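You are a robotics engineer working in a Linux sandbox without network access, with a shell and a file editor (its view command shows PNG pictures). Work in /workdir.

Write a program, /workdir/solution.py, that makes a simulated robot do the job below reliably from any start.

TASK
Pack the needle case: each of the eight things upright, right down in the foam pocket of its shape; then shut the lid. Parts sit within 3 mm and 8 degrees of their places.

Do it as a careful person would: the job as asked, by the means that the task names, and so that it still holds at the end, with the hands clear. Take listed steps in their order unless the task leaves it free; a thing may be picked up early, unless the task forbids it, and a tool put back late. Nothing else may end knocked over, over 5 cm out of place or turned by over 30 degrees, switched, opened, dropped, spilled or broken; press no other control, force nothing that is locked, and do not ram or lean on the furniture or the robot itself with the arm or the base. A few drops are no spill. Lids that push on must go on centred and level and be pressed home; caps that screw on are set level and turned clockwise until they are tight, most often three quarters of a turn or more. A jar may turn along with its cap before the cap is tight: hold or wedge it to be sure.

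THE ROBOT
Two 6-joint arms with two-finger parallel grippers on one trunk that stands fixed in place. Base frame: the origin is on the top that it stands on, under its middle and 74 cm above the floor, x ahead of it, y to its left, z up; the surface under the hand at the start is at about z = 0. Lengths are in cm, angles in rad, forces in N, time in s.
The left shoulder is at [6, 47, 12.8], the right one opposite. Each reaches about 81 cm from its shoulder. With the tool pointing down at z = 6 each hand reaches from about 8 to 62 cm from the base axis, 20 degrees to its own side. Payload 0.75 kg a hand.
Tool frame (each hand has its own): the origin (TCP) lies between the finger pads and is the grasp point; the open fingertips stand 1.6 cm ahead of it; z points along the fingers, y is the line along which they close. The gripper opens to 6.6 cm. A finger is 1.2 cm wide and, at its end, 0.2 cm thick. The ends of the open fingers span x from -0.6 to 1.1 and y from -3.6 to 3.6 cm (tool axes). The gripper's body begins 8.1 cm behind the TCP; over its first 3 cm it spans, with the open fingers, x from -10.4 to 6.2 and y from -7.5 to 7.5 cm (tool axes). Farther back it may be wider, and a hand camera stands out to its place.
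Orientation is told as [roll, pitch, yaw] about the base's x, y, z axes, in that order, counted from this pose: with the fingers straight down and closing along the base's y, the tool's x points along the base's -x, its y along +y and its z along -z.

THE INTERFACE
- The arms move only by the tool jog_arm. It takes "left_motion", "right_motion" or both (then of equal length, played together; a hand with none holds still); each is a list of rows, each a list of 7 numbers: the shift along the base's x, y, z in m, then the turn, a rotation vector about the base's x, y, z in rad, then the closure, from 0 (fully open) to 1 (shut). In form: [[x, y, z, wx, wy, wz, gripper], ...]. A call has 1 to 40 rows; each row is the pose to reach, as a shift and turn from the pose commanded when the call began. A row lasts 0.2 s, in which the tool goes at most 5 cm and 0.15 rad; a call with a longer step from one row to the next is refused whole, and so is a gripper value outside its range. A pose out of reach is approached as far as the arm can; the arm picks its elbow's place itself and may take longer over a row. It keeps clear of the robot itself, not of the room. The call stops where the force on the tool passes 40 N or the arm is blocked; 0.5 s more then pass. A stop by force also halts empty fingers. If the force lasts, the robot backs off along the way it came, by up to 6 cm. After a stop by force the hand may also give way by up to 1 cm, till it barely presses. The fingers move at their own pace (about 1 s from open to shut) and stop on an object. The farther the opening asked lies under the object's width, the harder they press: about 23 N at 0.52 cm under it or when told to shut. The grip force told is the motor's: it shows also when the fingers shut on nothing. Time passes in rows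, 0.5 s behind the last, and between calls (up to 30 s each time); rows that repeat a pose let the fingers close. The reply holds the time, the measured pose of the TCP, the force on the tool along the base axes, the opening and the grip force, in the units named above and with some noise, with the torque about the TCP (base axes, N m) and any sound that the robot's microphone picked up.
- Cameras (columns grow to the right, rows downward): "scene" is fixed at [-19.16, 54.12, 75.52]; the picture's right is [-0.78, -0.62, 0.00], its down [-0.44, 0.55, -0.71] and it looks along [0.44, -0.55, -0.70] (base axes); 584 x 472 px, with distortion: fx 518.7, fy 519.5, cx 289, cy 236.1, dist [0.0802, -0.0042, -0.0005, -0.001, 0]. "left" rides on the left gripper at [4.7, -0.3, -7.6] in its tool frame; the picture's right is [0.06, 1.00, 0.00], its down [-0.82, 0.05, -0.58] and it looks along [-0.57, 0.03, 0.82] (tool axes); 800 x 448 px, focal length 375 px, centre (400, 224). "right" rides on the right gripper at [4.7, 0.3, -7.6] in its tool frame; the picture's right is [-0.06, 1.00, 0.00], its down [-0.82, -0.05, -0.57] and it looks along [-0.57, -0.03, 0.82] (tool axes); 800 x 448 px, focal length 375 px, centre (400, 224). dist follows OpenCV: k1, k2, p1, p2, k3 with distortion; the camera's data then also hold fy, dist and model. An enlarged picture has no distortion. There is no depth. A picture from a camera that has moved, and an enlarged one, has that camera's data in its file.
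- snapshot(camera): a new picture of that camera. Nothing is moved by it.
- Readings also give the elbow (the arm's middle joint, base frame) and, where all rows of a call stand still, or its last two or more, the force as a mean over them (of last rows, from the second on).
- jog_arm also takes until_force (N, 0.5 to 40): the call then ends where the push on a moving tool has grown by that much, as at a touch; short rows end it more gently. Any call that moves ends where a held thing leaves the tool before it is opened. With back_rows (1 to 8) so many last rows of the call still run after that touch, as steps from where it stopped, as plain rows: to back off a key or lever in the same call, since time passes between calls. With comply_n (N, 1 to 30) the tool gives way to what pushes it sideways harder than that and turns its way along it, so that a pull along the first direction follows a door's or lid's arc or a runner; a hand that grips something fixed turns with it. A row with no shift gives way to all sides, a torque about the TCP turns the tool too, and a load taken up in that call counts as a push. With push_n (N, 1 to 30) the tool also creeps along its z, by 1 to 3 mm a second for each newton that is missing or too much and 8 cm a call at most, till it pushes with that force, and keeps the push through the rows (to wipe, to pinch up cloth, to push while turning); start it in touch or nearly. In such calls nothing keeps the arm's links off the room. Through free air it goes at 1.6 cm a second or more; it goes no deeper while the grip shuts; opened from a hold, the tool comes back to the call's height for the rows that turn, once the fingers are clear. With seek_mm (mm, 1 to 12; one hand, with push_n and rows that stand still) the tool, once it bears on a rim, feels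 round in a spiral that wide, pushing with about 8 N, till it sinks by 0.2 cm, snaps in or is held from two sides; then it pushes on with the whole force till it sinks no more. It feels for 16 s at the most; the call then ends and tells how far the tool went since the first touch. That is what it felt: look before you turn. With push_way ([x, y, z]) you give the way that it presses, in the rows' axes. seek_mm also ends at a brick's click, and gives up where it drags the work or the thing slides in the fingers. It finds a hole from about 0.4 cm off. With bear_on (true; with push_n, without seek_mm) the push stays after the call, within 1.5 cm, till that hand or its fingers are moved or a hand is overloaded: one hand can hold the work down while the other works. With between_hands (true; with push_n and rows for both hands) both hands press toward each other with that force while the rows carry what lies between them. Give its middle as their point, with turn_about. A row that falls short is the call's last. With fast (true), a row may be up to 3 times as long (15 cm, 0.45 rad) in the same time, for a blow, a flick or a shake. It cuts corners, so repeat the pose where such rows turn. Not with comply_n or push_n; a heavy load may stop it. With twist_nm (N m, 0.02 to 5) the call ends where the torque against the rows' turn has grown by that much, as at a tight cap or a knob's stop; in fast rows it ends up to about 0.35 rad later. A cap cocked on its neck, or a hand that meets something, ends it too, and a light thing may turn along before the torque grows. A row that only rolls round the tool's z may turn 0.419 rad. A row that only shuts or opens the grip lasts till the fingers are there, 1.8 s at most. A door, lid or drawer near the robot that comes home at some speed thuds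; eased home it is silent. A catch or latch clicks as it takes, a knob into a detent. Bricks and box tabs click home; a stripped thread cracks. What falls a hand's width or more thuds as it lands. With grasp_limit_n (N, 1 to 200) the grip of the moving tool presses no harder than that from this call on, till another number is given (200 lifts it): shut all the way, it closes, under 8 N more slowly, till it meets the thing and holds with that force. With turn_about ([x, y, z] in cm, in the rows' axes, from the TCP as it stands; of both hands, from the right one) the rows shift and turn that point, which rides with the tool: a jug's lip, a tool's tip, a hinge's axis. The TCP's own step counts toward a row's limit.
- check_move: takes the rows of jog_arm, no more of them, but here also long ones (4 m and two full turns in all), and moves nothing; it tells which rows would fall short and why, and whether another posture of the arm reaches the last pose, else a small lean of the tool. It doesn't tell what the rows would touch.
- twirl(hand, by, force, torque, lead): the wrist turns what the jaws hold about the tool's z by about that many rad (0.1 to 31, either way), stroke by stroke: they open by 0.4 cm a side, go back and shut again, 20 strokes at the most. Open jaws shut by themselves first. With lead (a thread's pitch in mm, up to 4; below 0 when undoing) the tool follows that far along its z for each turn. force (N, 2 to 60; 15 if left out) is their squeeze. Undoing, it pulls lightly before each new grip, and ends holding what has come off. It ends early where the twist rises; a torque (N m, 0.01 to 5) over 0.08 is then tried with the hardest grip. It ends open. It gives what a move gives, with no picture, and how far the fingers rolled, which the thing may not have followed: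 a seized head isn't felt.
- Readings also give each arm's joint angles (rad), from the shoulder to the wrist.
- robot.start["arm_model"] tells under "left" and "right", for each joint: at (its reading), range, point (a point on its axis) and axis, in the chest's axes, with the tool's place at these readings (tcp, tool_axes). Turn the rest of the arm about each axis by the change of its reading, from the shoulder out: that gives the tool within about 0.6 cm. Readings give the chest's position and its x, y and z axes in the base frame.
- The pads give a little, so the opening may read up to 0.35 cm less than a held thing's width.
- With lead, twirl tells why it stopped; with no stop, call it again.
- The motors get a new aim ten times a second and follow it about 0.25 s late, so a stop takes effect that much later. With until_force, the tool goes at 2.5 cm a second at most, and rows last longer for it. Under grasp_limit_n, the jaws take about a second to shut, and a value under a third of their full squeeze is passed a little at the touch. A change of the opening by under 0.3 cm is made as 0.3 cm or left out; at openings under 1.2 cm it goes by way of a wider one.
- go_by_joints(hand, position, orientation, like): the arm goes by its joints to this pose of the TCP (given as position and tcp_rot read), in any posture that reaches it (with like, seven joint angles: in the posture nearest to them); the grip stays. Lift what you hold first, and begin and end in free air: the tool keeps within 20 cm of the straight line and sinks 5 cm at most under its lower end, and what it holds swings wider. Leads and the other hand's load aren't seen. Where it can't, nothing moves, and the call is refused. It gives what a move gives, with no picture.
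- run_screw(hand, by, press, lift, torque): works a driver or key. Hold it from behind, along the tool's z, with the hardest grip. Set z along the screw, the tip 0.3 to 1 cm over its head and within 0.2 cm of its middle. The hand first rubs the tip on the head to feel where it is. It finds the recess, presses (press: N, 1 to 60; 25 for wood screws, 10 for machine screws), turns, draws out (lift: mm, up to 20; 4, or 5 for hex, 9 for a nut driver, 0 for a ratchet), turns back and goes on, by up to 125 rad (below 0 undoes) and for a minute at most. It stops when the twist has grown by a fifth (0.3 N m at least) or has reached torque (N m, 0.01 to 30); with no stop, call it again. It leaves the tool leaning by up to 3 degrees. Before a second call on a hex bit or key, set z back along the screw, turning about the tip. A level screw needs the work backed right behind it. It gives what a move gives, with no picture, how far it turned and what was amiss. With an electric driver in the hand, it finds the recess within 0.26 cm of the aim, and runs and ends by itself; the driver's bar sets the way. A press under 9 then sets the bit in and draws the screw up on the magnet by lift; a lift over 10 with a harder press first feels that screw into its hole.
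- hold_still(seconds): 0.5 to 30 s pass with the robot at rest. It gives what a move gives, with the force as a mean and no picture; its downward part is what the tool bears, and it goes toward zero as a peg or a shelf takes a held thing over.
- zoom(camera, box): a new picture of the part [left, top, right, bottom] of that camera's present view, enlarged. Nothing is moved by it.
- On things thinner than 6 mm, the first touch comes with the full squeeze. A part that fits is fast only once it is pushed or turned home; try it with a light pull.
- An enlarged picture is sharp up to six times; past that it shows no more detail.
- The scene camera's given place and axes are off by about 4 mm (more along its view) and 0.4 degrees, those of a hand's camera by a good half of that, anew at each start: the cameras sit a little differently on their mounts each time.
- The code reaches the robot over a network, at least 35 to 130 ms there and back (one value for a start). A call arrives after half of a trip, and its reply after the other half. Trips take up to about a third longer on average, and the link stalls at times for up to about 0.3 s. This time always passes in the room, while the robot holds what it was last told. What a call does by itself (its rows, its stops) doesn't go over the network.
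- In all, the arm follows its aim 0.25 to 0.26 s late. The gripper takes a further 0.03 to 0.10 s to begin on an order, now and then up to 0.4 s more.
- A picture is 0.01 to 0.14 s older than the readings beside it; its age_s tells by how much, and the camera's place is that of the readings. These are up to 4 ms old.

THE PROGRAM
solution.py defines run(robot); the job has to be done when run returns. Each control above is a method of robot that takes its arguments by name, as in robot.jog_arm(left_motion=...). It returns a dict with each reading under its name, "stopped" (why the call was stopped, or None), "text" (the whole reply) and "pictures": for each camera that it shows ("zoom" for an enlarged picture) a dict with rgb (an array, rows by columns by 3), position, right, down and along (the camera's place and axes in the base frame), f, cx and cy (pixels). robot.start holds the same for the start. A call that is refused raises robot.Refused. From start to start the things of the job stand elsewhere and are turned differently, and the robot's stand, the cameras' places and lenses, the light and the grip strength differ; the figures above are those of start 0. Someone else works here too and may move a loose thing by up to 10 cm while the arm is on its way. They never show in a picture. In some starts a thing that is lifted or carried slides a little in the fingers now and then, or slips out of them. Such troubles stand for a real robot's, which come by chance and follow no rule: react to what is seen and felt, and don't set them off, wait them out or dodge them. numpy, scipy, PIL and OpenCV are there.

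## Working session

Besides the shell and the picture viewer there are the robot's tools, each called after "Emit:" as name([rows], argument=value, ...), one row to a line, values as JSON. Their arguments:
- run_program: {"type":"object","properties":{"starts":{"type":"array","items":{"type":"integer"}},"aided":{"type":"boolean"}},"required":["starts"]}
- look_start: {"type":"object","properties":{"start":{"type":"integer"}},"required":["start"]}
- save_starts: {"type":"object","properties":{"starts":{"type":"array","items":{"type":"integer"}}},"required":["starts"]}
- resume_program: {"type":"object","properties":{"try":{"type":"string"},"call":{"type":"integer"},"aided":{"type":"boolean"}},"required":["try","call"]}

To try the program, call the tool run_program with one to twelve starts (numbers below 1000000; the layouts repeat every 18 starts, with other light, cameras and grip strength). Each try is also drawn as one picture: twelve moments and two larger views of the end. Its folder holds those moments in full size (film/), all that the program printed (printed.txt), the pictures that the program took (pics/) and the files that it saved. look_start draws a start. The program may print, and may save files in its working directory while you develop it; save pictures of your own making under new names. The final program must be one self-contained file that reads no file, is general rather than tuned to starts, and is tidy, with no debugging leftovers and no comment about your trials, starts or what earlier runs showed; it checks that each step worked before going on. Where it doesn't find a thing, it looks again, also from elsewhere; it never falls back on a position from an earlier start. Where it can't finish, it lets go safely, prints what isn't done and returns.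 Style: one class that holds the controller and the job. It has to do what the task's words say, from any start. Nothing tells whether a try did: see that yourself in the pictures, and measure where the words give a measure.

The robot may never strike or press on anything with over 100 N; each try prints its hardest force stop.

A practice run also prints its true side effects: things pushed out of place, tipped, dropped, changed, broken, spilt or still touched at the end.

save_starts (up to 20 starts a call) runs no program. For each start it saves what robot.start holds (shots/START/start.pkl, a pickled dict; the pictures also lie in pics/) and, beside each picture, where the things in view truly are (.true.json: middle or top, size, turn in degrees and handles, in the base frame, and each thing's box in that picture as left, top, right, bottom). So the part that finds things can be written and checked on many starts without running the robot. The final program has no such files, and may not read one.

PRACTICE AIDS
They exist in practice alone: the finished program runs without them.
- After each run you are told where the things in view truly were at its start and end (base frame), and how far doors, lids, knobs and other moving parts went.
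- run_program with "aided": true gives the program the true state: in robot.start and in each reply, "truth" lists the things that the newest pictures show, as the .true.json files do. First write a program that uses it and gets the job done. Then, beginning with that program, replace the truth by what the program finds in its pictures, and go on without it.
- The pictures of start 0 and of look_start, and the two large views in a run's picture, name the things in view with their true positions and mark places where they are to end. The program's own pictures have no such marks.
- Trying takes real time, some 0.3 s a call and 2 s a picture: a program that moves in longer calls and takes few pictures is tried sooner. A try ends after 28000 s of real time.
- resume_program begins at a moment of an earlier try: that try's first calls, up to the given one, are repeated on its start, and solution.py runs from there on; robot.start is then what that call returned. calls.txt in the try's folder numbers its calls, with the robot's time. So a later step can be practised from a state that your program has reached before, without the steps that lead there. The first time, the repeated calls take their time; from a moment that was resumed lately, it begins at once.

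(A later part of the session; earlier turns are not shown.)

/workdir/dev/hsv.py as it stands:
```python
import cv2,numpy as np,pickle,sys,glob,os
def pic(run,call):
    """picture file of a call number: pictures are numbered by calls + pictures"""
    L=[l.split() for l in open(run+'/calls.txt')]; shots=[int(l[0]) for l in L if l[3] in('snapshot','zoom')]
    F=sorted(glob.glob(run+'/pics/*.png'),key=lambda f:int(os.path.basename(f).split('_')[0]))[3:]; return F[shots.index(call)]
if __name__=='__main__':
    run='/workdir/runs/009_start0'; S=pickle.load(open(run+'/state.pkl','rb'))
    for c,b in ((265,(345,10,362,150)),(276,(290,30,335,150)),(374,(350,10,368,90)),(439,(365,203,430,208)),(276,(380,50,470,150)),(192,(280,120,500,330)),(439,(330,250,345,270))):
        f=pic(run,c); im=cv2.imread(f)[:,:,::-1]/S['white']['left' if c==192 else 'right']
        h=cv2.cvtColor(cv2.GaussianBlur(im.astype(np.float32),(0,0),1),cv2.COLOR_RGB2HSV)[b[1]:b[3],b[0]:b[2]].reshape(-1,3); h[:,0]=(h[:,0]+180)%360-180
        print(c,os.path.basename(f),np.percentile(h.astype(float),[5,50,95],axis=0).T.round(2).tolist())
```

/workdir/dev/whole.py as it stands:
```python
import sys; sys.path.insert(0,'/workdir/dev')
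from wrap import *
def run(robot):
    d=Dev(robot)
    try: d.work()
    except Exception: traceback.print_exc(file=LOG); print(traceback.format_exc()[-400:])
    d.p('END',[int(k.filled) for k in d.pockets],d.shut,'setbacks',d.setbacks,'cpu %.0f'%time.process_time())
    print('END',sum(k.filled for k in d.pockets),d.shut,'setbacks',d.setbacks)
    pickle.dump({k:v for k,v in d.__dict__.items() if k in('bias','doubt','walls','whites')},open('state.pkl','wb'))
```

Emit:
run_program(starts=[3012,3013,3014,3015,3016,3017,3018,3019,3020,3021,3022,3023])

```text
start 3012: the program ran to its end; ended at 775 s after 375 calls; force stops 0; side effects: none; picture: runs/047_start3012/film.png
truly, at the start (base frame, cm): needle case middle [29.1, 0.6, 2.3], turned -159.0 degrees; record weight middle [5.8, -10.9, 2.0], turned -23.0 degrees; record centre middle [12.6, 25.2, 1.3], turned -88.0 degrees; record centre middle [20.7, -28.3, 1.3], turned -116.0 degrees; stylus cleaner bottle middle [28.3, 29.1, 2.8], turned -156.0 degrees; record brush middle [42.7, -24.1, 1.7], turned 132.0 degrees; stylus box middle [21.8, 25.8, 1.7], turned 131.0 degrees; stylus box middle [41.7, -37.6, 1.7], turned -120.0 degrees; music drive middle [34.8, 18.6, 2.2], turned -129.0 degrees; needle case lid middle [34.6, -13.6, 11.6], turned to 110.0 degrees (shut 0.0, open 110.0)
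truly, at the end (base frame, cm): needle case middle [29.1, 0.6, 2.3], turned -159.0 degrees; record weight middle [39.3, -0.8, 4.8], turned -91.0 degrees; record centre middle [32.7, -3.2, 4.5], turned -110.0 degrees; record centre middle [27.0, -5.4, 4.5], turned -144.0 degrees; stylus cleaner bottle middle [21.9, -7.9, 4.0], turned -178.0 degrees; record brush middle [35.2, 5.5, 4.3], turned 21.0 degrees; stylus box middle [23.3, 0.5, 4.3], turned 111.0 degrees; stylus box middle [28.0, 2.4, 4.3], turned -159.0 degrees; music drive middle [18.8, -1.5, 4.0], turned -159.0 degrees; needle case lid middle [29.5, -0.6, 7.3], turned to -0.0 degrees (shut 0.0, open 110.0)
truly, parts that move: needle case lid turns from 0 (shut) to 110 (open) degrees: 110 at the start, -0 to 110 on the way, -0 at the end
The case is packed and shut.

start 3013: the program ran to its end; ended at 813 s after 363 calls; force stops 0; side effects: none; picture: runs/047_start3013/film.png
truly, at the start (base frame, cm): needle case middle [37.2, 3.3, 2.3], turned -164.0 degrees; record weight middle [13.8, 4.2, 2.0], turned -172.0 degrees; record centre middle [5.1, 10.7, 1.3], turned 16.0 degrees; record centre middle [46.8, -15.3, 1.3], turned -148.0 degrees; stylus cleaner bottle middle [33.3, 33.2, 2.8], turned 19.0 degrees; record brush middle [7.0, -24.7, 1.7], turned -128.0 degrees; stylus box middle [21.9, 22.5, 1.7], turned -34.0 degrees; stylus box middle [13.1, -3.6, 1.7], turned 109.0 degrees; music drive middle [10.7, 34.0, 2.2], turned -72.0 degrees; needle case lid middle [41.3, -11.3, 11.6], turned to 110.0 degrees (shut 0.0, open 110.0)
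truly, at the end (base frame, cm): needle case middle [37.2, 3.3, 2.3], turned -164.0 degrees; record weight middle [47.2, 0.9, 4.8], turned 159.0 degrees; record centre middle [40.4, -0.9, 4.5], turned 56.0 degrees; record centre middle [34.6, -2.5, 4.5], turned 74.0 degrees; stylus cleaner bottle middle [29.2, -4.3, 4.0], turned 29.0 degrees; record brush middle [43.7, 7.4, 4.3], turned 15.0 degrees; stylus box middle [36.3, 5.2, 4.3], turned 15.0 degrees; stylus box middle [31.5, 3.8, 4.3], turned 105.0 degrees; music drive middle [26.9, 2.3, 4.0], turned -164.0 degrees; needle case lid middle [37.5, 2.1, 7.3], turned to -0.0 degrees (shut 0.0, open 110.0)
truly, parts that move: needle case lid turns from 0 (shut) to 110 (open) degrees: 110 at the start, -0 to 110 on the way, -0 at the end
Setback: the left hand has no room for the music drive.
The case is packed and shut.

start 3014: the program ran to its end; ended at 1232 s after 581 calls; force stops 0; side effects: none; picture: runs/047_start3014/film.png
truly, at the start (base frame, cm): needle case middle [51.7, -5.8, 2.3], turned 154.0 degrees; record weight middle [38.1, -47.7, 2.0], turned -171.0 degrees; record centre middle [19.3, 33.4, 1.3], turned 87.0 degrees; record centre middle [23.3, -8.4, 1.3], turned -137.0 degrees; stylus cleaner bottle middle [51.7, 15.1, 2.8], turned -107.0 degrees; record brush middle [21.1, -20.7, 1.7], turned -19.0 degrees; stylus box middle [25.7, 9.4, 1.7], turned -123.0 degrees; stylus box middle [26.5, -34.4, 1.7], turned -99.0 degrees; music drive middle [36.2, 13.9, 2.2], turned 78.0 degrees; needle case lid middle [45.0, -19.4, 11.6], turned to 110.0 degrees (shut 0.0, open 110.0)
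truly, at the end (base frame, cm): needle case middle [51.8, -5.7, 2.3], turned 154.0 degrees; record weight middle [57.6, -14.1, 4.8], turned 118.0 degrees; record centre middle [45.9, -8.3, 4.5], turned -20.0 degrees; record centre middle [51.5, -11.0, 4.5], turned -134.0 degrees; stylus cleaner bottle middle [40.7, -6.1, 4.0], turned -101.0 degrees; record brush middle [59.5, -7.0, 4.3], turned -27.0 degrees; stylus box middle [52.4, -3.7, 4.3], turned -116.0 degrees; stylus box middle [47.9, -1.5, 4.3], turned -117.0 degrees; music drive middle [43.4, 0.5, 4.0], turned -26.0 degrees
truly, parts that move: needle case lid turns from 0 (shut) to 110 (open) degrees: 110 at the start, -0 to 110 on the way, -0 at the end
Setback: the left hand has no room for the record brush.
Setback: the left hand has no room for the record brush.
Setback: no thing can be taken to its pocket.
Setback: no thing can be taken to its pocket.
Setback: the left hand has no room for the record brush.
Setback: the left hand has no room for the record brush.
The case is packed and shut.

start 3015: the program ran to its end; ended at 763 s after 340 calls; force stops 0; side effects: none; picture: runs/047_start3015/film.png
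truly, at the start (base frame, cm): needle case middle [39.2, -7.3, 2.3], turned 74.0 degrees; record weight middle [41.0, -35.0, 2.0], turned 73.0 degrees; record centre middle [12.1, -35.0, 1.3], turned 97.0 degrees; stylus cleaner bottle middle [42.2, 16.8, 2.8], turned -131.0 degrees; record brush middle [12.3, -25.5, 1.7], turned -159.0 degrees; stylus box middle [16.4, 6.9, 1.7], turned -48.0 degrees; stylus box middle [27.1, -39.7, 1.7], turned 133.0 degrees; music drive middle [30.6, 17.0, 2.2], turned 71.0 degrees; needle case lid middle [24.6, -3.1, 11.6], turned to 110.0 degrees (shut 0.0, open 110.0)
truly, at the end (base frame, cm): needle case middle [39.1, -7.2, 2.3], turned 74.0 degrees; record weight middle [31.9, -14.6, 4.8], turned 70.0 degrees; record centre middle [35.5, -1.9, 4.5], turned -143.0 degrees; record centre middle [33.9, -7.8, 4.5], turned -16.0 degrees; stylus cleaner bottle middle [36.7, 3.6, 4.0], turned -136.0 degrees; record brush middle [39.7, -13.6, 5.4], turned -106.0 degrees; stylus box middle [41.2, -7.3, 4.3], turned -15.0 degrees; stylus box middle [42.5, -2.5, 4.3], turned -106.0 degrees; music drive middle [43.5, 2.2, 4.0], turned 74.0 degrees; needle case lid middle [37.9, -6.9, 7.3], turned to 0.0 degrees (shut 0.0, open 110.0)
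truly, parts that move: needle case lid turns from 0 (shut) to 110 (open) degrees: 110 at the start, -0 to 110 on the way, 0 at the end
The case is packed and shut.

start 3016: the program ran to its end; ended at 832 s after 392 calls; force stops 0; side effects: none; picture: runs/047_start3016/film.png
truly, at the start (base frame, cm): needle case middle [43.8, 4.8, 2.3], turned 107.0 degrees; record weight middle [41.0, -32.8, 2.0], turned -174.0 degrees; record centre middle [41.0, 40.2, 1.3], turned -80.0 degrees; record centre middle [44.4, -23.1, 1.3], turned -48.0 degrees; stylus cleaner bottle middle [27.9, 24.7, 2.8], turned -35.0 degrees; record brush middle [26.2, -15.4, 1.7], turned -15.0 degrees; stylus box middle [24.4, -6.1, 1.7], turned -168.0 degrees; stylus box middle [16.9, -31.7, 1.7], turned -87.0 degrees; music drive middle [61.0, 27.5, 2.2], turned -176.0 degrees; needle case lid middle [29.3, 0.4, 11.6], turned to 110.0 degrees (shut 0.0, open 110.0)
truly, at the end (base frame, cm): needle case middle [43.8, 4.8, 2.3], turned 107.0 degrees; record weight middle [41.8, -5.2, 4.8], turned -169.0 degrees; record centre middle [39.7, 1.5, 4.5], turned -127.0 degrees; record centre middle [37.9, 7.4, 4.5], turned -16.0 degrees; stylus cleaner bottle middle [36.1, 12.6, 4.0], turned 0.0 degrees; stylus box middle [45.8, 5.7, 4.3], turned 107.0 degrees; stylus box middle [44.2, 10.5, 4.3], turned -163.0 degrees; music drive middle [42.6, 15.1, 4.0], turned 107.0 degrees; needle case lid middle [42.6, 4.4, 7.3], turned to -0.0 degrees (shut 0.0, open 110.0)
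truly, parts that move: needle case lid turns from 0 (shut) to 110 (open) degrees: 110 at the start, -0 to 110 on the way, -0 at the end
The case is packed and shut.

start 3017: the program ran to its end; ended at 868 s after 377 calls; force stops 0; side effects: none; picture: runs/047_start3017/film.png
truly, at the start (base frame, cm): needle case middle [34.3, -8.9, 2.3], turned -97.0 degrees; record weight middle [17.7, -27.5, 2.0], turned 95.0 degrees; record centre middle [37.5, 23.6, 1.3], turned -123.0 degrees; record centre middle [19.4, -36.3, 1.3], turned -5.0 degrees; stylus cleaner bottle middle [13.3, 21.8, 2.8], turned 16.0 degrees; stylus box middle [52.8, 1.5, 1.7], turned -135.0 degrees; stylus box middle [40.3, -40.4, 1.7], turned -151.0 degrees; music drive middle [13.2, -5.1, 2.2], turned 78.0 degrees; needle case lid middle [49.4, -10.8, 11.6], turned to 110.0 degrees (shut 0.0, open 110.0)
truly, at the end (base frame, cm): needle case middle [34.3, -8.9, 2.3], turned -97.0 degrees; record weight middle [40.2, -0.6, 4.8], turned 102.0 degrees; record centre middle [38.7, -13.7, 4.5], turned 158.0 degrees; record centre middle [39.5, -7.5, 4.5], turned -120.0 degrees; stylus cleaner bottle middle [38.4, -19.3, 4.0], turned -2.0 degrees; record brush middle [32.9, -1.4, 4.3], turned -97.0 degrees; stylus box middle [31.7, -13.9, 4.3], turned -97.0 degrees; stylus box middle [32.3, -9.0, 4.3], turned -97.0 degrees; music drive middle [31.3, -18.8, 4.0], turned 82.0 degrees; needle case lid middle [35.6, -9.1, 7.3], turned to -0.0 degrees (shut 0.0, open 110.0)
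truly, parts that move: needle case lid turns from 0 (shut) to 110 (open) degrees: 110 at the start, -0 to 110 on the way, -0 at the end
The case is packed and shut.

start 3018: the program ran to its end; ended at 726 s after 336 calls; force stops 0; side effects: none; picture: runs/047_start3018/film.png
truly, at the start (base frame, cm): needle case middle [24.3, 0.2, 2.3], turned 1.0 degrees; record weight middle [20.6, -29.6, 2.0], turned -54.0 degrees; record centre middle [44.3, 3.9, 1.3], turned 145.0 degrees; record centre middle [34.0, -26.6, 1.3], turned -153.0 degrees; stylus cleaner bottle middle [52.5, 10.3, 2.8], turned -71.0 degrees; record brush middle [15.4, -16.3, 1.7], turned 166.0 degrees; stylus box middle [17.7, 23.2, 1.7], turned -151.0 degrees; stylus box middle [34.9, -32.9, 1.7], turned 108.0 degrees; music drive middle [28.0, 26.5, 2.2], turned 172.0 degrees; needle case lid middle [24.0, 15.4, 11.6], turned to 110.0 degrees (shut 0.0, open 110.0)
truly, at the end (base frame, cm): needle case middle [24.3, 0.2, 2.3], turned 1.0 degrees; record centre middle [22.2, 5.0, 4.5], turned -158.0 degrees; record centre middle [28.4, 5.3, 4.5], turned -105.0 degrees; stylus cleaner bottle middle [34.0, 5.6, 4.0], turned -22.0 degrees; stylus box middle [24.8, -1.9, 4.3], turned 1.0 degrees; stylus box middle [29.8, -1.7, 4.3], turned -179.0 degrees; music drive middle [34.7, -1.4, 4.0], turned -179.0 degrees; needle case lid middle [24.3, 1.5, 7.3], turned to -0.0 degrees (shut 0.0, open 110.0)
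truly, parts that move: needle case lid turns from 0 (shut) to 110 (open) degrees: 110 at the start, -0 to 110 on the way, -0 at the end
The case is packed and shut.

start 3019: the program ran to its end; ended at 789 s after 357 calls; force stops 0; side effects: none; picture: runs/047_start3019/film.png
truly, at the start (base frame, cm): needle case middle [26.2, -3.0, 2.3], turned -166.0 degrees; record weight middle [16.1, -23.1, 2.0], turned -68.0 degrees; record centre middle [28.5, 17.2, 1.3], turned -33.0 degrees; record centre middle [19.2, -46.0, 1.3], turned -173.0 degrees; stylus cleaner bottle middle [44.5, 29.9, 2.8], turned -99.0 degrees; stylus box middle [26.5, 29.3, 1.7], turned 125.0 degrees; stylus box middle [45.7, -9.1, 1.7], turned -73.0 degrees; music drive middle [15.8, 14.1, 2.2], turned -141.0 degrees; needle case lid middle [29.9, -17.7, 11.6], turned to 110.0 degrees (shut 0.0, open 110.0)
truly, at the end (base frame, cm): needle case middle [26.2, -3.0, 2.3], turned -166.0 degrees; record weight middle [36.1, -5.6, 4.8], turned -102.0 degrees; record centre middle [29.4, -7.3, 4.5], turned -68.0 degrees; record centre middle [23.4, -8.7, 4.5], turned -42.0 degrees; stylus cleaner bottle middle [18.0, -10.4, 4.0], turned -129.0 degrees; record brush middle [32.9, 1.1, 4.3], turned -166.0 degrees; stylus box middle [25.4, -1.2, 4.3], turned 104.0 degrees; stylus box middle [20.5, -2.4, 4.3], turned -77.0 degrees; music drive middle [15.8, -3.9, 4.0], turned -166.0 degrees; needle case lid middle [26.5, -4.2, 7.3], turned to -0.0 degrees (shut 0.0, open 110.0)
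truly, parts that move: needle case lid turns from 0 (shut) to 110 (open) degrees: 110 at the start, -0 to 110 on the way, -0 at the end
The case is packed and shut.

start 3020: the program ran to its end; ended at 817 s after 382 calls; force stops 0; side effects: none; picture: runs/047_start3020/film.png
truly, at the start (base frame, cm): needle case middle [49.9, -2.8, 2.3], turned 5.0 degrees; record weight middle [62.9, -27.4, 2.0], turned -80.0 degrees; record centre middle [49.0, 29.1, 1.3], turned 38.0 degrees; record centre middle [28.6, -31.6, 1.3], turned 20.0 degrees; stylus cleaner bottle middle [31.9, 21.0, 2.8], turned -40.0 degrees; record brush middle [35.2, -28.0, 1.7], turned -77.0 degrees; stylus box middle [46.3, 16.1, 1.7], turned -173.0 degrees; stylus box middle [28.4, -11.9, 1.7], turned -10.0 degrees; music drive middle [23.6, 25.4, 2.2], turned -175.0 degrees; needle case lid middle [48.5, 12.3, 11.6], turned to 110.0 degrees (shut 0.0, open 110.0)
truly, at the end (base frame, cm): needle case middle [49.9, -2.8, 2.3], turned 5.0 degrees; record weight middle [40.6, 1.4, 4.8], turned -78.0 degrees; record centre middle [47.4, 2.0, 4.5], turned 33.0 degrees; record centre middle [53.7, 2.6, 4.5], turned 98.0 degrees; stylus cleaner bottle middle [59.2, 3.3, 4.0], turned -51.0 degrees; record brush middle [42.8, -5.7, 4.3], turned -175.0 degrees; stylus box middle [50.6, -4.8, 4.3], turned -85.0 degrees; stylus box middle [55.6, -4.3, 4.3], turned 5.0 degrees; music drive middle [60.4, -3.5, 4.0], turned -175.0 degrees
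truly, parts that move: needle case lid turns from 0 (shut) to 110 (open) degrees: 110 at the start, -0 to 110 on the way, -0 at the end
Setback: the record brush is not where it was.
The case is packed and shut.

start 3021: the program ran to its end; ended at 1086 s after 543 calls; force stops 0; side effects: none; picture: runs/047_start3021/film.png
truly, at the start (base frame, cm): needle case middle [36.9, -6.8, 2.3], turned 16.0 degrees; record weight middle [40.2, -37.6, 2.0], turned 64.0 degrees; record centre middle [36.3, 23.8, 1.3], turned -7.0 degrees; record centre middle [7.6, -28.6, 1.3], turned 36.0 degrees; stylus cleaner bottle middle [46.2, 32.1, 2.8], turned -146.0 degrees; record brush middle [45.9, -25.6, 1.7], turned 65.0 degrees; stylus box middle [27.8, 15.5, 1.7], turned 168.0 degrees; stylus box middle [22.1, -34.2, 1.7], turned -130.0 degrees; music drive middle [14.8, 16.2, 2.2], turned 107.0 degrees; needle case lid middle [32.8, 7.8, 11.6], turned to 110.0 degrees (shut 0.0, open 110.0)
truly, at the end (base frame, cm): needle case middle [36.9, -6.8, 2.3], turned 16.0 degrees; record centre middle [39.6, -0.9, 4.5], turned -43.0 degrees; stylus cleaner bottle middle [45.0, 0.9, 4.0], turned 138.0 degrees; record brush middle [30.5, -10.9, 4.3], turned 16.0 degrees; stylus box middle [37.9, -8.6, 4.3], turned 106.0 degrees; stylus box middle [42.8, -7.4, 4.3], turned -74.0 degrees; music drive middle [47.4, -5.7, 4.0], turned 16.0 degrees; needle case lid middle [36.6, -5.6, 7.3], turned to -0.0 degrees (shut 0.0, open 110.0)
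truly, parts that move: needle case lid turns from 0 (shut) to 110 (open) degrees: 110 at the start, -0 to 110 on the way, -0 at the end
Setback: the right arm did not finish its move (stopped in row 13 (right hand): the held thing left the tool).
Setback: the right arm did not finish its move (stopped in row 11 (right hand): the held thing left the tool).
Setback: the record brush is not seen to stay still in the fingers.
The case is packed and shut.

start 3022: the program ran to its end; ended at 783 s after 348 calls; force stops 0; side effects: none; picture: runs/047_start3022/film.png
truly, at the start (base frame, cm): needle case middle [39.1, 5.0, 2.3], turned -167.0 degrees; record weight middle [50.6, -20.3, 2.0], turned 140.0 degrees; record centre middle [36.4, 23.8, 1.3], turned -70.0 degrees; record centre middle [13.5, -22.3, 1.3], turned -77.0 degrees; stylus cleaner bottle middle [21.4, 24.1, 2.8], turned 48.0 degrees; record brush middle [19.7, -11.1, 1.7], turned -108.0 degrees; stylus box middle [20.8, 33.7, 1.7], turned 143.0 degrees; stylus box middle [27.7, -17.8, 1.7], turned -123.0 degrees; music drive middle [21.1, 16.0, 2.2], turned 0.0 degrees; needle case lid middle [42.4, -9.8, 11.6], turned to 110.0 degrees (shut 0.0, open 110.0)
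truly, at the end (base frame, cm): needle case middle [39.1, 5.0, 2.3], turned -167.0 degrees; record weight middle [48.9, 2.3, 4.8], turned 34.0 degrees; record centre middle [42.1, 0.6, 4.5], turned -87.0 degrees; record centre middle [36.0, -0.6, 4.5], turned -88.0 degrees; stylus cleaner bottle middle [30.6, -2.3, 4.0], turned 75.0 degrees; record brush middle [45.9, 8.8, 4.3], turned -167.0 degrees; stylus box middle [38.3, 6.9, 4.3], turned 103.0 degrees; stylus box middle [33.3, 5.9, 4.3], turned 103.0 degrees; music drive middle [28.7, 4.5, 4.0], turned 13.0 degrees; needle case lid middle [39.3, 3.8, 7.3], turned to -0.0 degrees (shut 0.0, open 110.0)
truly, parts that move: needle case lid turns from 0 (shut) to 110 (open) degrees: 110 at the start, -0 to 110 on the way, -0 at the end
The case is packed and shut.

start 3023: the program ran to its end; ended at 834 s after 404 calls; force stops 0; side effects: none; picture: runs/047_start3023/film.png
truly, at the start (base frame, cm): needle case middle [47.1, -2.3, 2.3], turned -25.0 degrees; record weight middle [22.6, -29.4, 2.0], turned 121.0 degrees; record centre middle [37.3, 35.3, 1.3], turned -146.0 degrees; record centre middle [25.7, -47.3, 1.3], turned 50.0 degrees; stylus cleaner bottle middle [19.6, 4.3, 2.8], turned 27.0 degrees; record brush middle [49.8, -40.2, 1.7], turned 63.0 degrees; stylus box middle [30.8, 20.3, 1.7], turned 130.0 degrees; stylus box middle [36.2, -28.8, 1.7], turned 163.0 degrees; music drive middle [18.5, -10.1, 2.2], turned 69.0 degrees; needle case lid middle [53.5, 11.5, 11.6], turned to 110.0 degrees (shut 0.0, open 110.0)
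truly, at the end (base frame, cm): needle case middle [47.1, -2.3, 2.3], turned -25.0 degrees; record centre middle [53.0, 0.5, 4.5], turned -18.0 degrees; stylus cleaner bottle middle [58.1, -1.7, 4.0], turned -69.0 degrees; record brush middle [39.6, -1.3, 4.3], turned -25.0 degrees; stylus box middle [46.6, -4.4, 4.3], turned 65.0 degrees; stylus box middle [51.3, -6.4, 4.3], turned 155.0 degrees; music drive middle [55.8, -8.2, 4.0], turned 155.0 degrees
truly, parts that move: needle case lid turns from 0 (shut) to 110 (open) degrees: 110 at the start, -0 to 110 on the way, -0 at the end
Setback: the right arm did not finish its move (stopped in row 6 (right hand): the held thing left the tool).
The case is packed and shut.
```

```bash
cd /workdir && ls runs/047_start3015 runs/047_start3015/pics | head -150 | tr '\n' ' '; echo; cat dev/zooms.py dev/finals.py; tail -60 runs/047_start3015/calls.txt | cut -c1-140
```

```text
runs/047_start3015: calls.txt film film.png pics printed.txt solution.py  runs/047_start3015/pics: 000_left.json 000_left.png 000_right.json 000_right.png 000_scene.json 000_scene.png 008_scene.json 008_scene.png 013_left.json 013_left.png 018_left.json 018_left.png 020_left.json 020_left.png 024_left.json 024_left.png 030_left.json 030_left.png 035_left.json 035_left.png 042_right.json 042_right.png 046_right.json 046_right.png 049_right.json 049_right.png 053_right.json 053_right.png 057_right.json 057_right.png 059_right.json 059_right.png 062_scene.json 062_scene.png 063_left.json 063_left.png 064_right.json 064_right.png 070_left.json 070_left.png 076_left.json 076_left.png 082_zoom.json 082_zoom.png 084_scene.json 084_scene.png 088_left.json 088_left.png 089_zoom.json 089_zoom.png 105_left.json 105_left.png 106_zoom.json 106_zoom.png 113_right.json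 113_right.png 118_zoom.json 118_zoom.png 120_scene.json 120_scene.png 122_right.json 122_right.png 123_zoom.json 123_zoom.png 136_right.json 136_right.png 137_zoom.json 137_zoom.png 142_left.json 142_left.png 148_zoom.json 148_zoom.png 150_scene.json 150_scene.png 152_left.json 152_left.png 153_zoom.json 153_zoom.png 166_left.json 166_left.png 167_zoom.json 167_zoom.png 176_right.json 176_right.png 182_zoom.json 182_zoom.png 184_scene.json 184_scene.png 189_right.json 189_right.png 190_zoom.json 190_zoom.png 197_right.json 197_right.png 198_zoom.json 198_zoom.png 202_left.json 202_left.png 208_zoom.json 208_zoom.png 210_scene.json 210_scene.png 213_left.json 213_left.png 214_zoom.json 214_zoom.png 225_left.json 225_left.png 226_zoom.json 226_zoom.png 233_right.json 233_right.png 241_zoom.json 241_zoom.png 244_scene.json 244_scene.png 249_right.json 249_right.png 250_zoom.json 250_zoom.png 261_right.json 261_right.png 262_zoom.json 262_zoom.png 266_right.json 266_right.png 271_zoom.json 271_zoom.png 273_scene.json 273_scene.png 276_right.json 276_right.png 277_zoom.json 277_zoom.png 290_right.json 290_right.png 291_zoom.json 291_zoom.png 294_right.json 294_right.png 295_zoom.json 
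import sys,glob,os,cv2,numpy as np
sys.path.insert(0,'/workdir/dev')
from hsv import pic
run='/workdir/runs/'+sys.argv[1]; a,b=int(sys.argv[2]),int(sys.argv[3])
L=[l.split() for l in open(run+'/calls.txt')]; ims=[]
for l in L:
    if l[3]=='zoom' and a<=int(l[0])<=b:
        im=np.clip(cv2.imread(pic(run,int(l[0])))*1.3,0,255).astype(np.uint8); s=min(376/im.shape[1],212/im.shape[0]); im=cv2.resize(im,None,fx=s,fy=s,interpolation=cv2.INTER_AREA)
        c=np.zeros((214,378,3),np.uint8); c[:im.shape[0],:im.shape[1]]=im; cv2.putText(c,l[0],(2,205),0,.6,(0,255,255),2); ims.append(c)
ims+=[ims[0]*0]*(-len(ims)%5)
cv2.imwrite('/workdir/v/a.jpg',np.vstack([np.hstack(ims[i:i+5]) for i in range(0,len(ims),5)]),[cv2.IMWRITE_JPEG_QUALITY,88])
import sys,glob,os,cv2,numpy as np
rows=[]
for d in sys.argv[2:]:
    F=sorted(glob.glob(f'/workdir/runs/{d}/pics/*zoom*.png'),key=lambda f:int(os.path.basename(f).split('_')[0]))[-8:]
    ims=[]
    for f in F:
        im=cv2.imread(f); im=np.clip(im*1.25,0,255).astype(np.uint8); s=min(236/im.shape[1],150/im.shape[0]); im=cv2.resize(im,None,fx=s,fy=s,interpolation=cv2.INTER_AREA)
        c=np.zeros((152,238,3),np.uint8); c[:im.shape[0],:im.shape[1]]=im; ims.append(c)
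    r=np.hstack(ims); cv2.putText(r,d.split('start')[1],(2,145),0,.5,(0,255,255),1); rows.append(r)
cv2.imwrite(sys.argv[1],np.vstack(rows),[cv2.IMWRITE_JPEG_QUALITY,88])
281 619.4 s jog_arm
282 619.5 s snapshot
283 619.6 s zoom
284 621.4 s jog_arm
285 622.4 s jog_arm
286 624.4 s jog_arm
287 625.9 s jog_arm
288 627.3 s jog_arm
289 630.1 s jog_arm
290 630.1 s snapshot
291 630.3 s zoom
292 631.6 s jog_arm
293 637.3 s jog_arm
294 644.8 s jog_arm
295 644.9 s snapshot
296 645.1 s zoom
297 647.0 s jog_arm
298 647.1 s snapshot
299 647.3 s zoom
300 654.9 s jog_arm
301 660.9 s jog_arm
302 662.5 s jog_arm
303 662.6 s snapshot
304 662.7 s zoom
305 667.5 s jog_arm
306 667.6 s snapshot
307 667.8 s zoom
308 674.4 s jog_arm
309 682.4 s jog_arm
310 682.5 s snapshot
311 682.7 s zoom
312 691.0 s jog_arm
313 696.9 s jog_arm
314 696.9 s snapshot
315 697.1 s zoom
316 706.0 s jog_arm
317 706.0 s snapshot
318 706.2 s zoom
319 709.2 s jog_arm
320 709.2 s snapshot
321 709.4 s zoom
322 711.8 s jog_arm
323 714.9 s jog_arm
324 717.7 s jog_arm
325 720.1 s jog_arm
326 722.1 s jog_arm
327 727.7 s jog_arm
328 730.5 s jog_arm
329 736.7 s jog_arm
330 736.8 s snapshot
331 743.9 s jog_arm
332 744.9 s jog_arm
333 745.9 s jog_arm
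334 747.2 s jog_arm
335 748.6 s jog_arm
336 750.0 s jog_arm
337 751.4 s jog_arm
338 754.6 s jog_arm
339 756.0 s jog_arm
340 763.1 s jog_arm
```

View /workdir/runs/047_start3015/film.png

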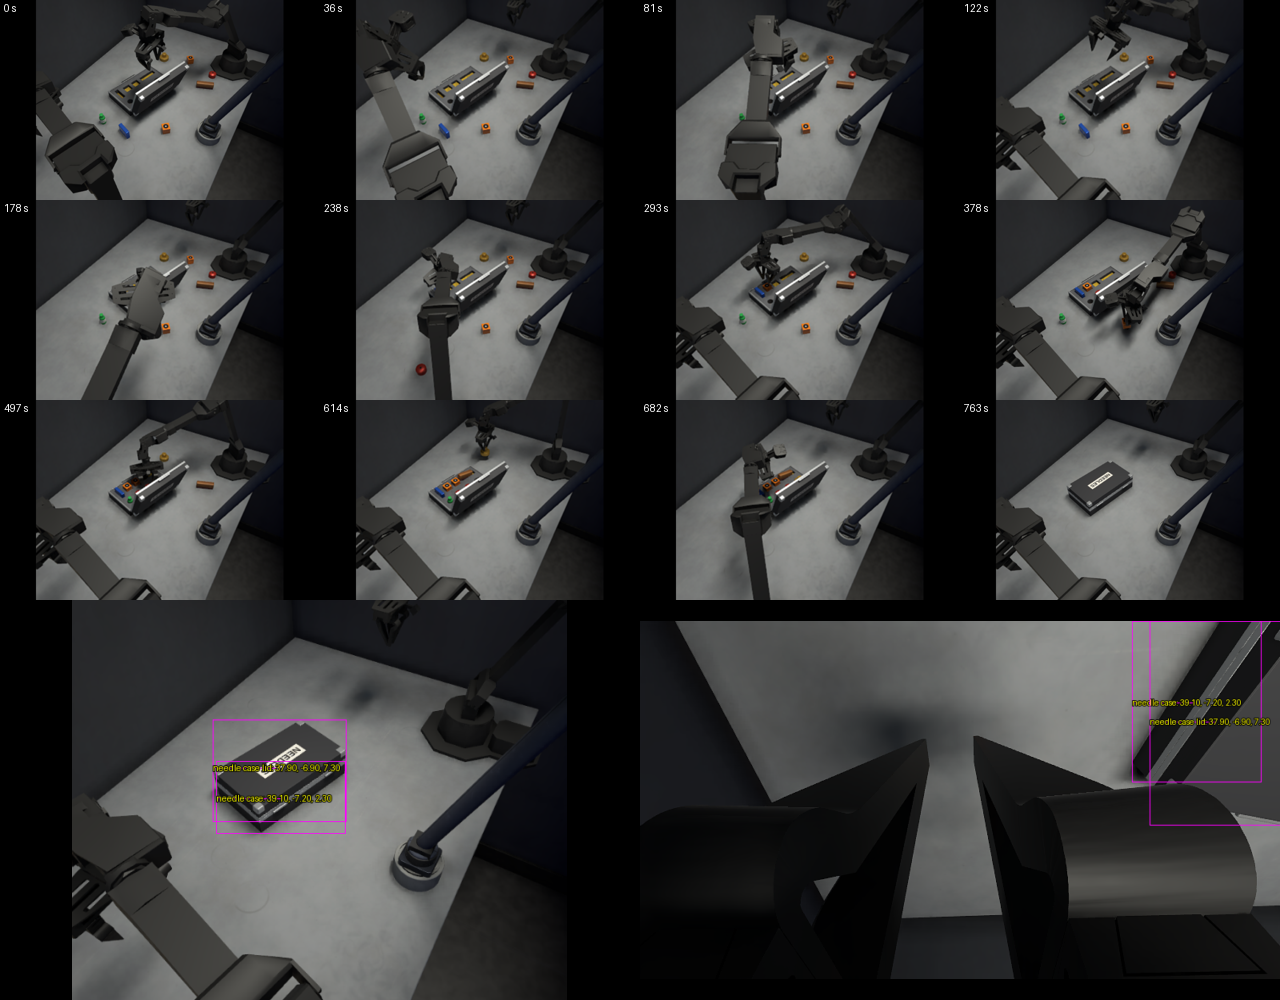

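```bash
cd /workdir && python3 dev/zooms.py 047_start3015 235 325
```

```text
(no output)
```

View /workdir/v/a.jpg

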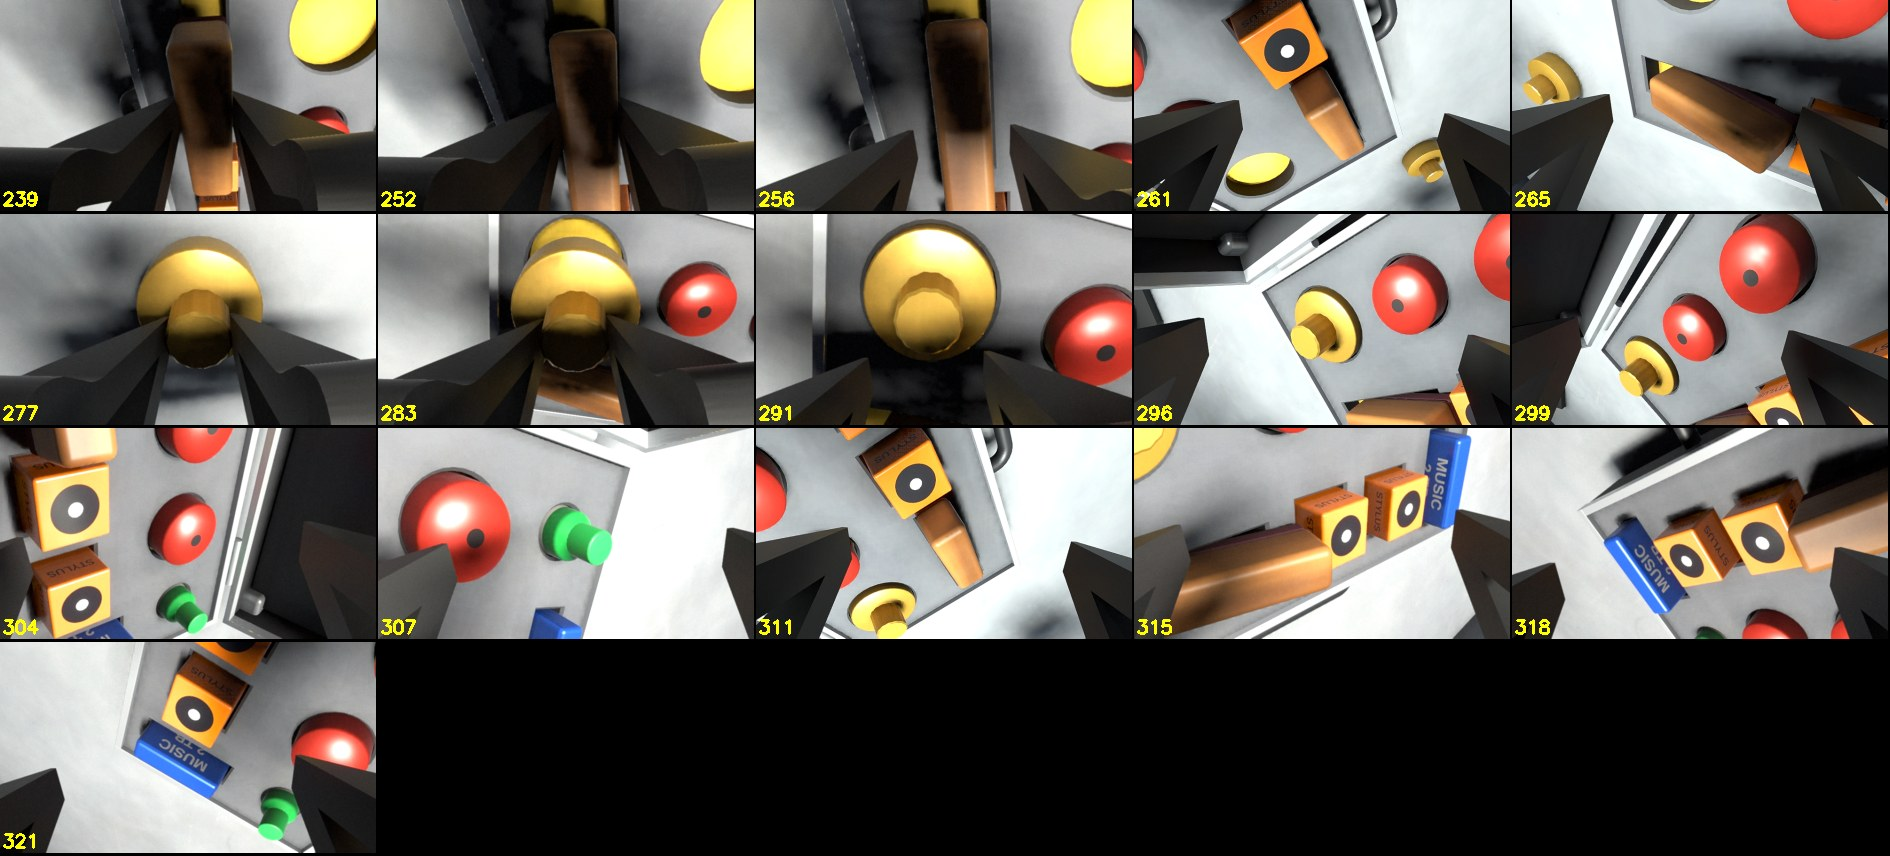

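```bash
cd /workdir && cat dev/t_check.py; sed -n 80,140p dev/wrap.py; cat src/10_pictures.py; cp dev/whole.py solution.py
```

```text
from load import *
import re,packer
def cases(names):
    for f in sorted(glob.glob('/workdir/runs/03[679]*/log.txt')+glob.glob('/workdir/runs/04*/log.txt')):
        run=f.split('/')[-2]; last=None
        for l in open(f):
            m=re.search(r'\[(\d+)\] CHECK (\w+) (\w+) ([\d.]+) \[([^\]]*)\] true \[([^\]]*)\] (\d+)',l)
            if m and m[2] in names: yield run,int(m[1]),m[2],m[3],np.array(m[5].split(),float),np.array(m[6].split(),float),int(m[7])
def build(run,n,name):
    p,D,v=replay(run,n-1); arm=D['arm']; k=[k for k in p.pockets if k.kind.name.endswith(name)][0]; k.filled=True
    h=p.hands[arm]
    p.reading=dict(p.reading); p.reading[arm+'_finger_gap']=h.held.grip.width+.8 if h.held else 6.6; h.held=None
    p.loose=[t for t in p.loose if t.kind is not k.kind]
    def view(c):
        F=pic('/workdir/runs/'+run,c); J=json.load(open(F[:-4]+'.json')); P={a:(np.array(b) if type(b)==list else b) for a,b in J.items()}; P['rgb']=cv2.imread(F)[:,:,::-1].copy(); return p.view_of(arm,P)
    p.fit_case(view(n-1)); return p,k,view(n)
if __name__=='__main__':
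    for j,(run,n,name,ok,fit,tr,tilt) in enumerate(cases(sys.argv[1].split(','))):
        if j%2!=int(sys.argv[2]): continue
        p,k,v=build(run,n,name); o=p.fit_thing; F=[]
        p.fit_thing=lambda *a,**kw:(F.append(o(*a,**kw)),F[-1])[1]
        r=p.sits_right(k,[v]); seat=p.seated(k).pose; f=F[-1]
        hi=carry(f.pose,pocket_edge(k.kind)[0])[:,Z].max()-seat[Z,3]
        print(run,n,name,ok,r,'BAD' if tilt>2 else 'good','%.2f %.2f hi %.2f'%(f.score,f.share,hi),(change(seat,f.pose)[:5]*[1,1,1,57,57]).round(2),tr[2],tilt,flush=True)
    def trel(s,m): return carry(inverse(truecase(s.robot.case)),m)[0]
    def press(s,arm,pose,height):
        n=s.robot.n; ok=super().press(arm,pose,height); s.p('press %.1f'%height,ok,s.robot.n-n,change(pose@PINCH,s.tool(arm)@PINCH)[:3]); return ok
    def sits_right(s,pocket,views):
        ok=super().sits_right(pocket,views)
        f=s.lastfit; seat=s.seated(pocket); tr=s.true_of(pocket.kind,middle(seat))
        s.p('CHECK',short(pocket.kind),ok,'%.2f'%f.score,change(seat.pose,f.pose)[:5]*[1,1,1,57,57],*(['true',s.trel(tr['centre'])-s.rel(middle(seat)),tr['tilt']] if tr else []))
        s.save(views[-1],'check',[f],True); return ok
    def settle(s,arm,pose,*a,**k):
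        n=s.robot.n; m=super().settle(arm,pose,*a,**k)
        if s.verbose or length(m[:2])>.2: s.p('settle',s.robot.n-n,m)
        return m
    def glide(s,arm,pose,pace=0.7,free=True):
        super().glide(arm,pose,pace,free)
        if not free and (s.verbose or length(change(pose@PINCH,s.tool(arm)@PINCH)[:2])>.35): s.p('contact glide',change(pose@PINCH,s.tool(arm)@PINCH)*[1,1,1,57,57,57],s.reading[arm+'_ft_force'])
    def next_move(s):
        m=super().next_move(); pk=m.pocket
        if m: s.p('=== MOVE',short(pk.kind),m.arm,'%.1f'%m.price,'direct' if m.direct else 'RELAY %s %s'%(m.goal.pose[:3,3],m.goal.pose[:3,2]),'w',m.grip.width,'lean %.0f'%np.degrees(np.arccos(-m.grip.pose[2,2])))
        return m
    def advance(s):
        try: super().advance()
        except Exception as e:
            if not isinstance(e,s.Trouble): log('CRASH',traceback.format_exc()); builtins.print('CRASH',repr(e))
            s.p('at',' < '.join(f.name for f in traceback.extract_tb(sys.exc_info()[2])[::-1] if 'wrap' not in f.filename)); raise
    def dump(s,tag,**extra):
        flat=lambda t:t and dict(vars(t),kind=t.kind.name)
        pickle.dump(dict(reading={k:v for k,v in s.reading.items() if k!='pictures'},bias=s.bias,doubt=s.doubt,walls=s.walls,loose=[flat(t) for t in s.loose],filled=[k.filled for k in s.pockets],lid=s.lid_angle,hands={a:dict(vars(h),held=flat(h.held)) for a,h in s.hands.items()},**extra),open(f'{tag}{s.robot.n}.pkl','wb'))
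    def route(s,arm,goal):
        try: way=super().route(arm,goal)
        except s.Trouble: s.dump('route',arm=arm,goal=goal); raise
        s.dump('way',arm=arm,way=way); return way
    def swing_lid(s): s.p('=== LID'); super().swing_lid()
_cv=packer.converge
def _conv(*a,**k): _conv.last=_cv(*a,**k); return _conv.last
packer.converge=_conv
def truecase(T):
    c=[t for t in T if t['name']=='needle case'][0]; return shift(*c['centre'][:2])@turn(Z,np.radians(c['yaw']))@shift(0,1.4)


# ---------------------------------------------------------------------------------------------- pictures

def project(view, points):
    """The pixels of points that are given in the camera's frame."""
    return view.centre + view.focal * points[..., :2] / np.maximum(points[..., Z:], 0.05)


def pixels_of(view, points):
    """The pixels of points that are given in the base frame."""
    return project(view, carry(inverse(view.pose), points))


def rays(view, pixels):
    """The directions of pixels in the base frame, scaled to a depth of one."""
    slopes = (np.atleast_2d(pixels) - view.centre) / view.focal
    return np.c_[slopes, np.ones(len(slopes))] @ view.pose[:3, :3].T


def sample(image, pixels):
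    pixels = np.clip(pixels, -9, 9999).astype(np.float32)
    return cv2.remap(image, pixels[..., 0], pixels[..., 1], cv2.INTER_LINEAR)


def paint(image, pixels, value):
    """Fills the convex hull of the pixels."""
    hull = cv2.convexHull(np.round(np.clip(pixels, -9999, 9999) * 16).astype(np.int32))
    cv2.fillConvexPoly(image, hull, value, shift=4)


def has_colour(image, low, high, least):
    """Where the hue lies between two bounds and the saturation is high enough."""
    hue, saturation, value = np.moveaxis(cv2.cvtColor(image, cv2.COLOR_RGB2HSV), -1, 0)
    return ((hue - low) % 360 < high - low) & (saturation > least) & (saturation * value > 9)


def colour_mask(view, colour):
    """One where the view has this colour, else zero. Where the colour's main channel is overexposed,
    that channel may be brighter than it shows."""
    if colour not in view.masks:
        low, high, least = COLOURS[colour]
        main = round((low + high) / 240) % 3
        match = has_colour(view.smooth, low, high, least)
        glaring = view.glare[..., main]
        for gain in (1.2, 1.45) if glaring.any() else ():
            restored = view.smooth[None, glaring]
            restored[..., main] *= gain
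            match[glaring] |= has_colour(restored, low, high, least)[0]
        view.masks[colour] = match.astype(np.float32)
    return view.masks[colour]


def profiles(image, pixels, normals, radius):
    """The image along lines across edge points, in steps of half a pixel, and the offsets of the steps."""
    offsets = np.arange(-radius - 1.5, radius + 1.6, 0.5)
    lines = pixels[:, None] + offsets[:, None] * normals[:, None]
    aside = normals[:, None, ::-1] * [1.5, -1.5]
    return (sample(image, lines - aside) + sample(image, lines) + sample(image, lines + aside)) / 3, offsets


def peaks(strength, preference, offsets):
    """Where each row of strengths has its most preferred peak, and how strong that is."""
    before, here, after = strength[:, :-2], strength[:, 1:-1], strength[:, 2:]
    score = np.where((here >= before) & (here >= after), (strength * preference)[:, 1:-1], 0)
    best = np.arange(len(score)), score.argmax(1)
    fine = 0.25 * (before[best] - after[best]) / np.minimum(before[best] - 2 * here[best] + after[best], -1e-6)
    return offsets[1:-1][best[1]] + np.clip(fine, -0.25, 0.25), score[best]


def converge(views, place, doubt, stages, noise=1.2):
    """Fits a model to edges in some views.

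    `place` turns steps of the unknowns, whose covariance is `doubt`, into poses of the model in the base
    frame as the views see it. Each stage is a radius in pixels and a function that, given a view, a pose
    and that radius, returns model points, the pixels where they were found, the normals of the edges
    there, and how many points it looked for. `noise` is the error of a point in pixels.
    Gives the step, its covariance, how many points fit and how many were looked for.
    """
    size = len(doubt)
    step, left = np.zeros(size), doubt
    for radius, match in stages:
        matches = [match(view, place(step), radius) for view in views]
        for _ in range(3):
            poses = place(step + 1e-5 * np.eye(size + 1, size, -1))
            errors = np.hstack([((pixels_of(view, carry(poses, points)) - pixels) * normals).sum(-1)
                                for view, (points, pixels, normals, _) in zip(views, matches)])
            slopes = (errors[1:] - errors[0]) / 1e-5
            pulls = slopes / (1 + (errors[0] / max(0.7, radius / 4)) ** 2) / max(noise, radius / 3) ** 2
            left = doubt @ inverse(np.eye(size) + pulls @ slopes.T @ doubt)
            step = left @ pulls @ (slopes.T @ step - errors[0])
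    return step, (left + left.T) / 2, np.sum(np.abs(errors[0]) < 0.45 * radius), sum(match[3] for match in matches)


def pins(points, pixels):
    """A match that ties model points to pixels."""
    return np.repeat(points, 2, 0), np.repeat(pixels, 2, 0), np.tile(np.eye(2), (len(points), 1)), 0


def case_edges(eye, pockets):
    """The edges of the case's rim and of these pockets that show from an eye, in the case's frame.

    Gives points, normals that point to the brighter or yellower side, and whether yellow marks the edge.
    """
    outer, outward = rectangle(CASE_X, CASE_Y, 25)
    parts = [(outer + [0, 0, RIM_Z], -outward, outward[:, Y] < 0.5, False),
             (outer - RIM_WIDTH * outward + [0, 0, RIM_Z], outward, np.ones(len(outer), bool), False)]
    for pocket in pockets:
        floor, normals = pocket_edge(pocket.kind)
        depth, local = FOAM_Z - pocket.seat[Z, 3], carry(inverse(pocket.seat), eye)
        lip = floor + [0, 0, depth - CHAMFER]
        bevel_shows = ((local - lip) * ([0, 0, 1] - normals)).sum(1) > 0
        lip[~bevel_shows] += CHAMFER * (normals[~bevel_shows] + [0, 0, 1])
        behind = pocket_margin(pocket.kind, lip - (local - lip) * lip[:, Z:] / (local - lip)[:, Z:])
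        above = pocket_margin(pocket.kind, floor + (local - floor) * depth / local[:, Z:])
        lip, floor, normals = carry(pocket.seat, lip), carry(pocket.seat, floor), normals @ pocket.seat[:3, :3].T
        parts += [(lip, -normals, behind > 0.15, True), (lip, normals, behind < -0.15, False),
                  (floor + [0, 0, 0.04], -normals, above > 0.2, True)]
    return (np.vstack([points[shows] for points, _, shows, _ in parts]),
            np.vstack([normals[shows] for _, normals, shows, _ in parts]),
            np.concatenate([np.full(shows.sum(), yellow) for _, _, shows, yellow in parts]))
```

Emit:
run_program(starts=[3015], aided=true)

```text
start 3015: the program ran to its end; ended at 750 s after 355 calls; force stops 0; side effects: none; picture: runs/048_start3015/film.png
truly, at the start (base frame, cm): needle case middle [39.2, -7.3, 2.3], turned 74.0 degrees; record weight middle [41.0, -35.0, 2.0], turned 73.0 degrees; record centre middle [12.1, -35.0, 1.3], turned 97.0 degrees; stylus cleaner bottle middle [42.2, 16.8, 2.8], turned -131.0 degrees; record brush middle [12.3, -25.5, 1.7], turned -159.0 degrees; stylus box middle [16.4, 6.9, 1.7], turned -48.0 degrees; stylus box middle [27.1, -39.7, 1.7], turned 133.0 degrees; music drive middle [30.6, 17.0, 2.2], turned 71.0 degrees; needle case lid middle [24.6, -3.1, 11.6], turned to 110.0 degrees (shut 0.0, open 110.0)
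truly, at the end (base frame, cm): needle case middle [39.2, -7.3, 2.3], turned 74.0 degrees; record weight middle [32.1, -14.5, 4.8], turned 101.0 degrees; record centre middle [35.5, -1.9, 4.5], turned -135.0 degrees; record centre middle [33.9, -7.7, 4.5], turned -12.0 degrees; stylus cleaner bottle middle [36.8, 3.5, 4.0], turned -133.0 degrees; record brush middle [39.3, -15.1, 4.3], turned -106.0 degrees; stylus box middle [41.4, -7.4, 4.3], turned -16.0 degrees; stylus box middle [42.7, -2.5, 4.3], turned -106.0 degrees; music drive middle [43.7, 2.2, 4.0], turned 74.0 degrees; needle case lid middle [38.0, -6.9, 7.3], turned to -0.0 degrees (shut 0.0, open 110.0)
truly, parts that move: needle case lid turns from 0 (shut) to 110 (open) degrees: 110 at the start, -0 to 110 on the way, -0 at the end
END 8 True setbacks 0
```

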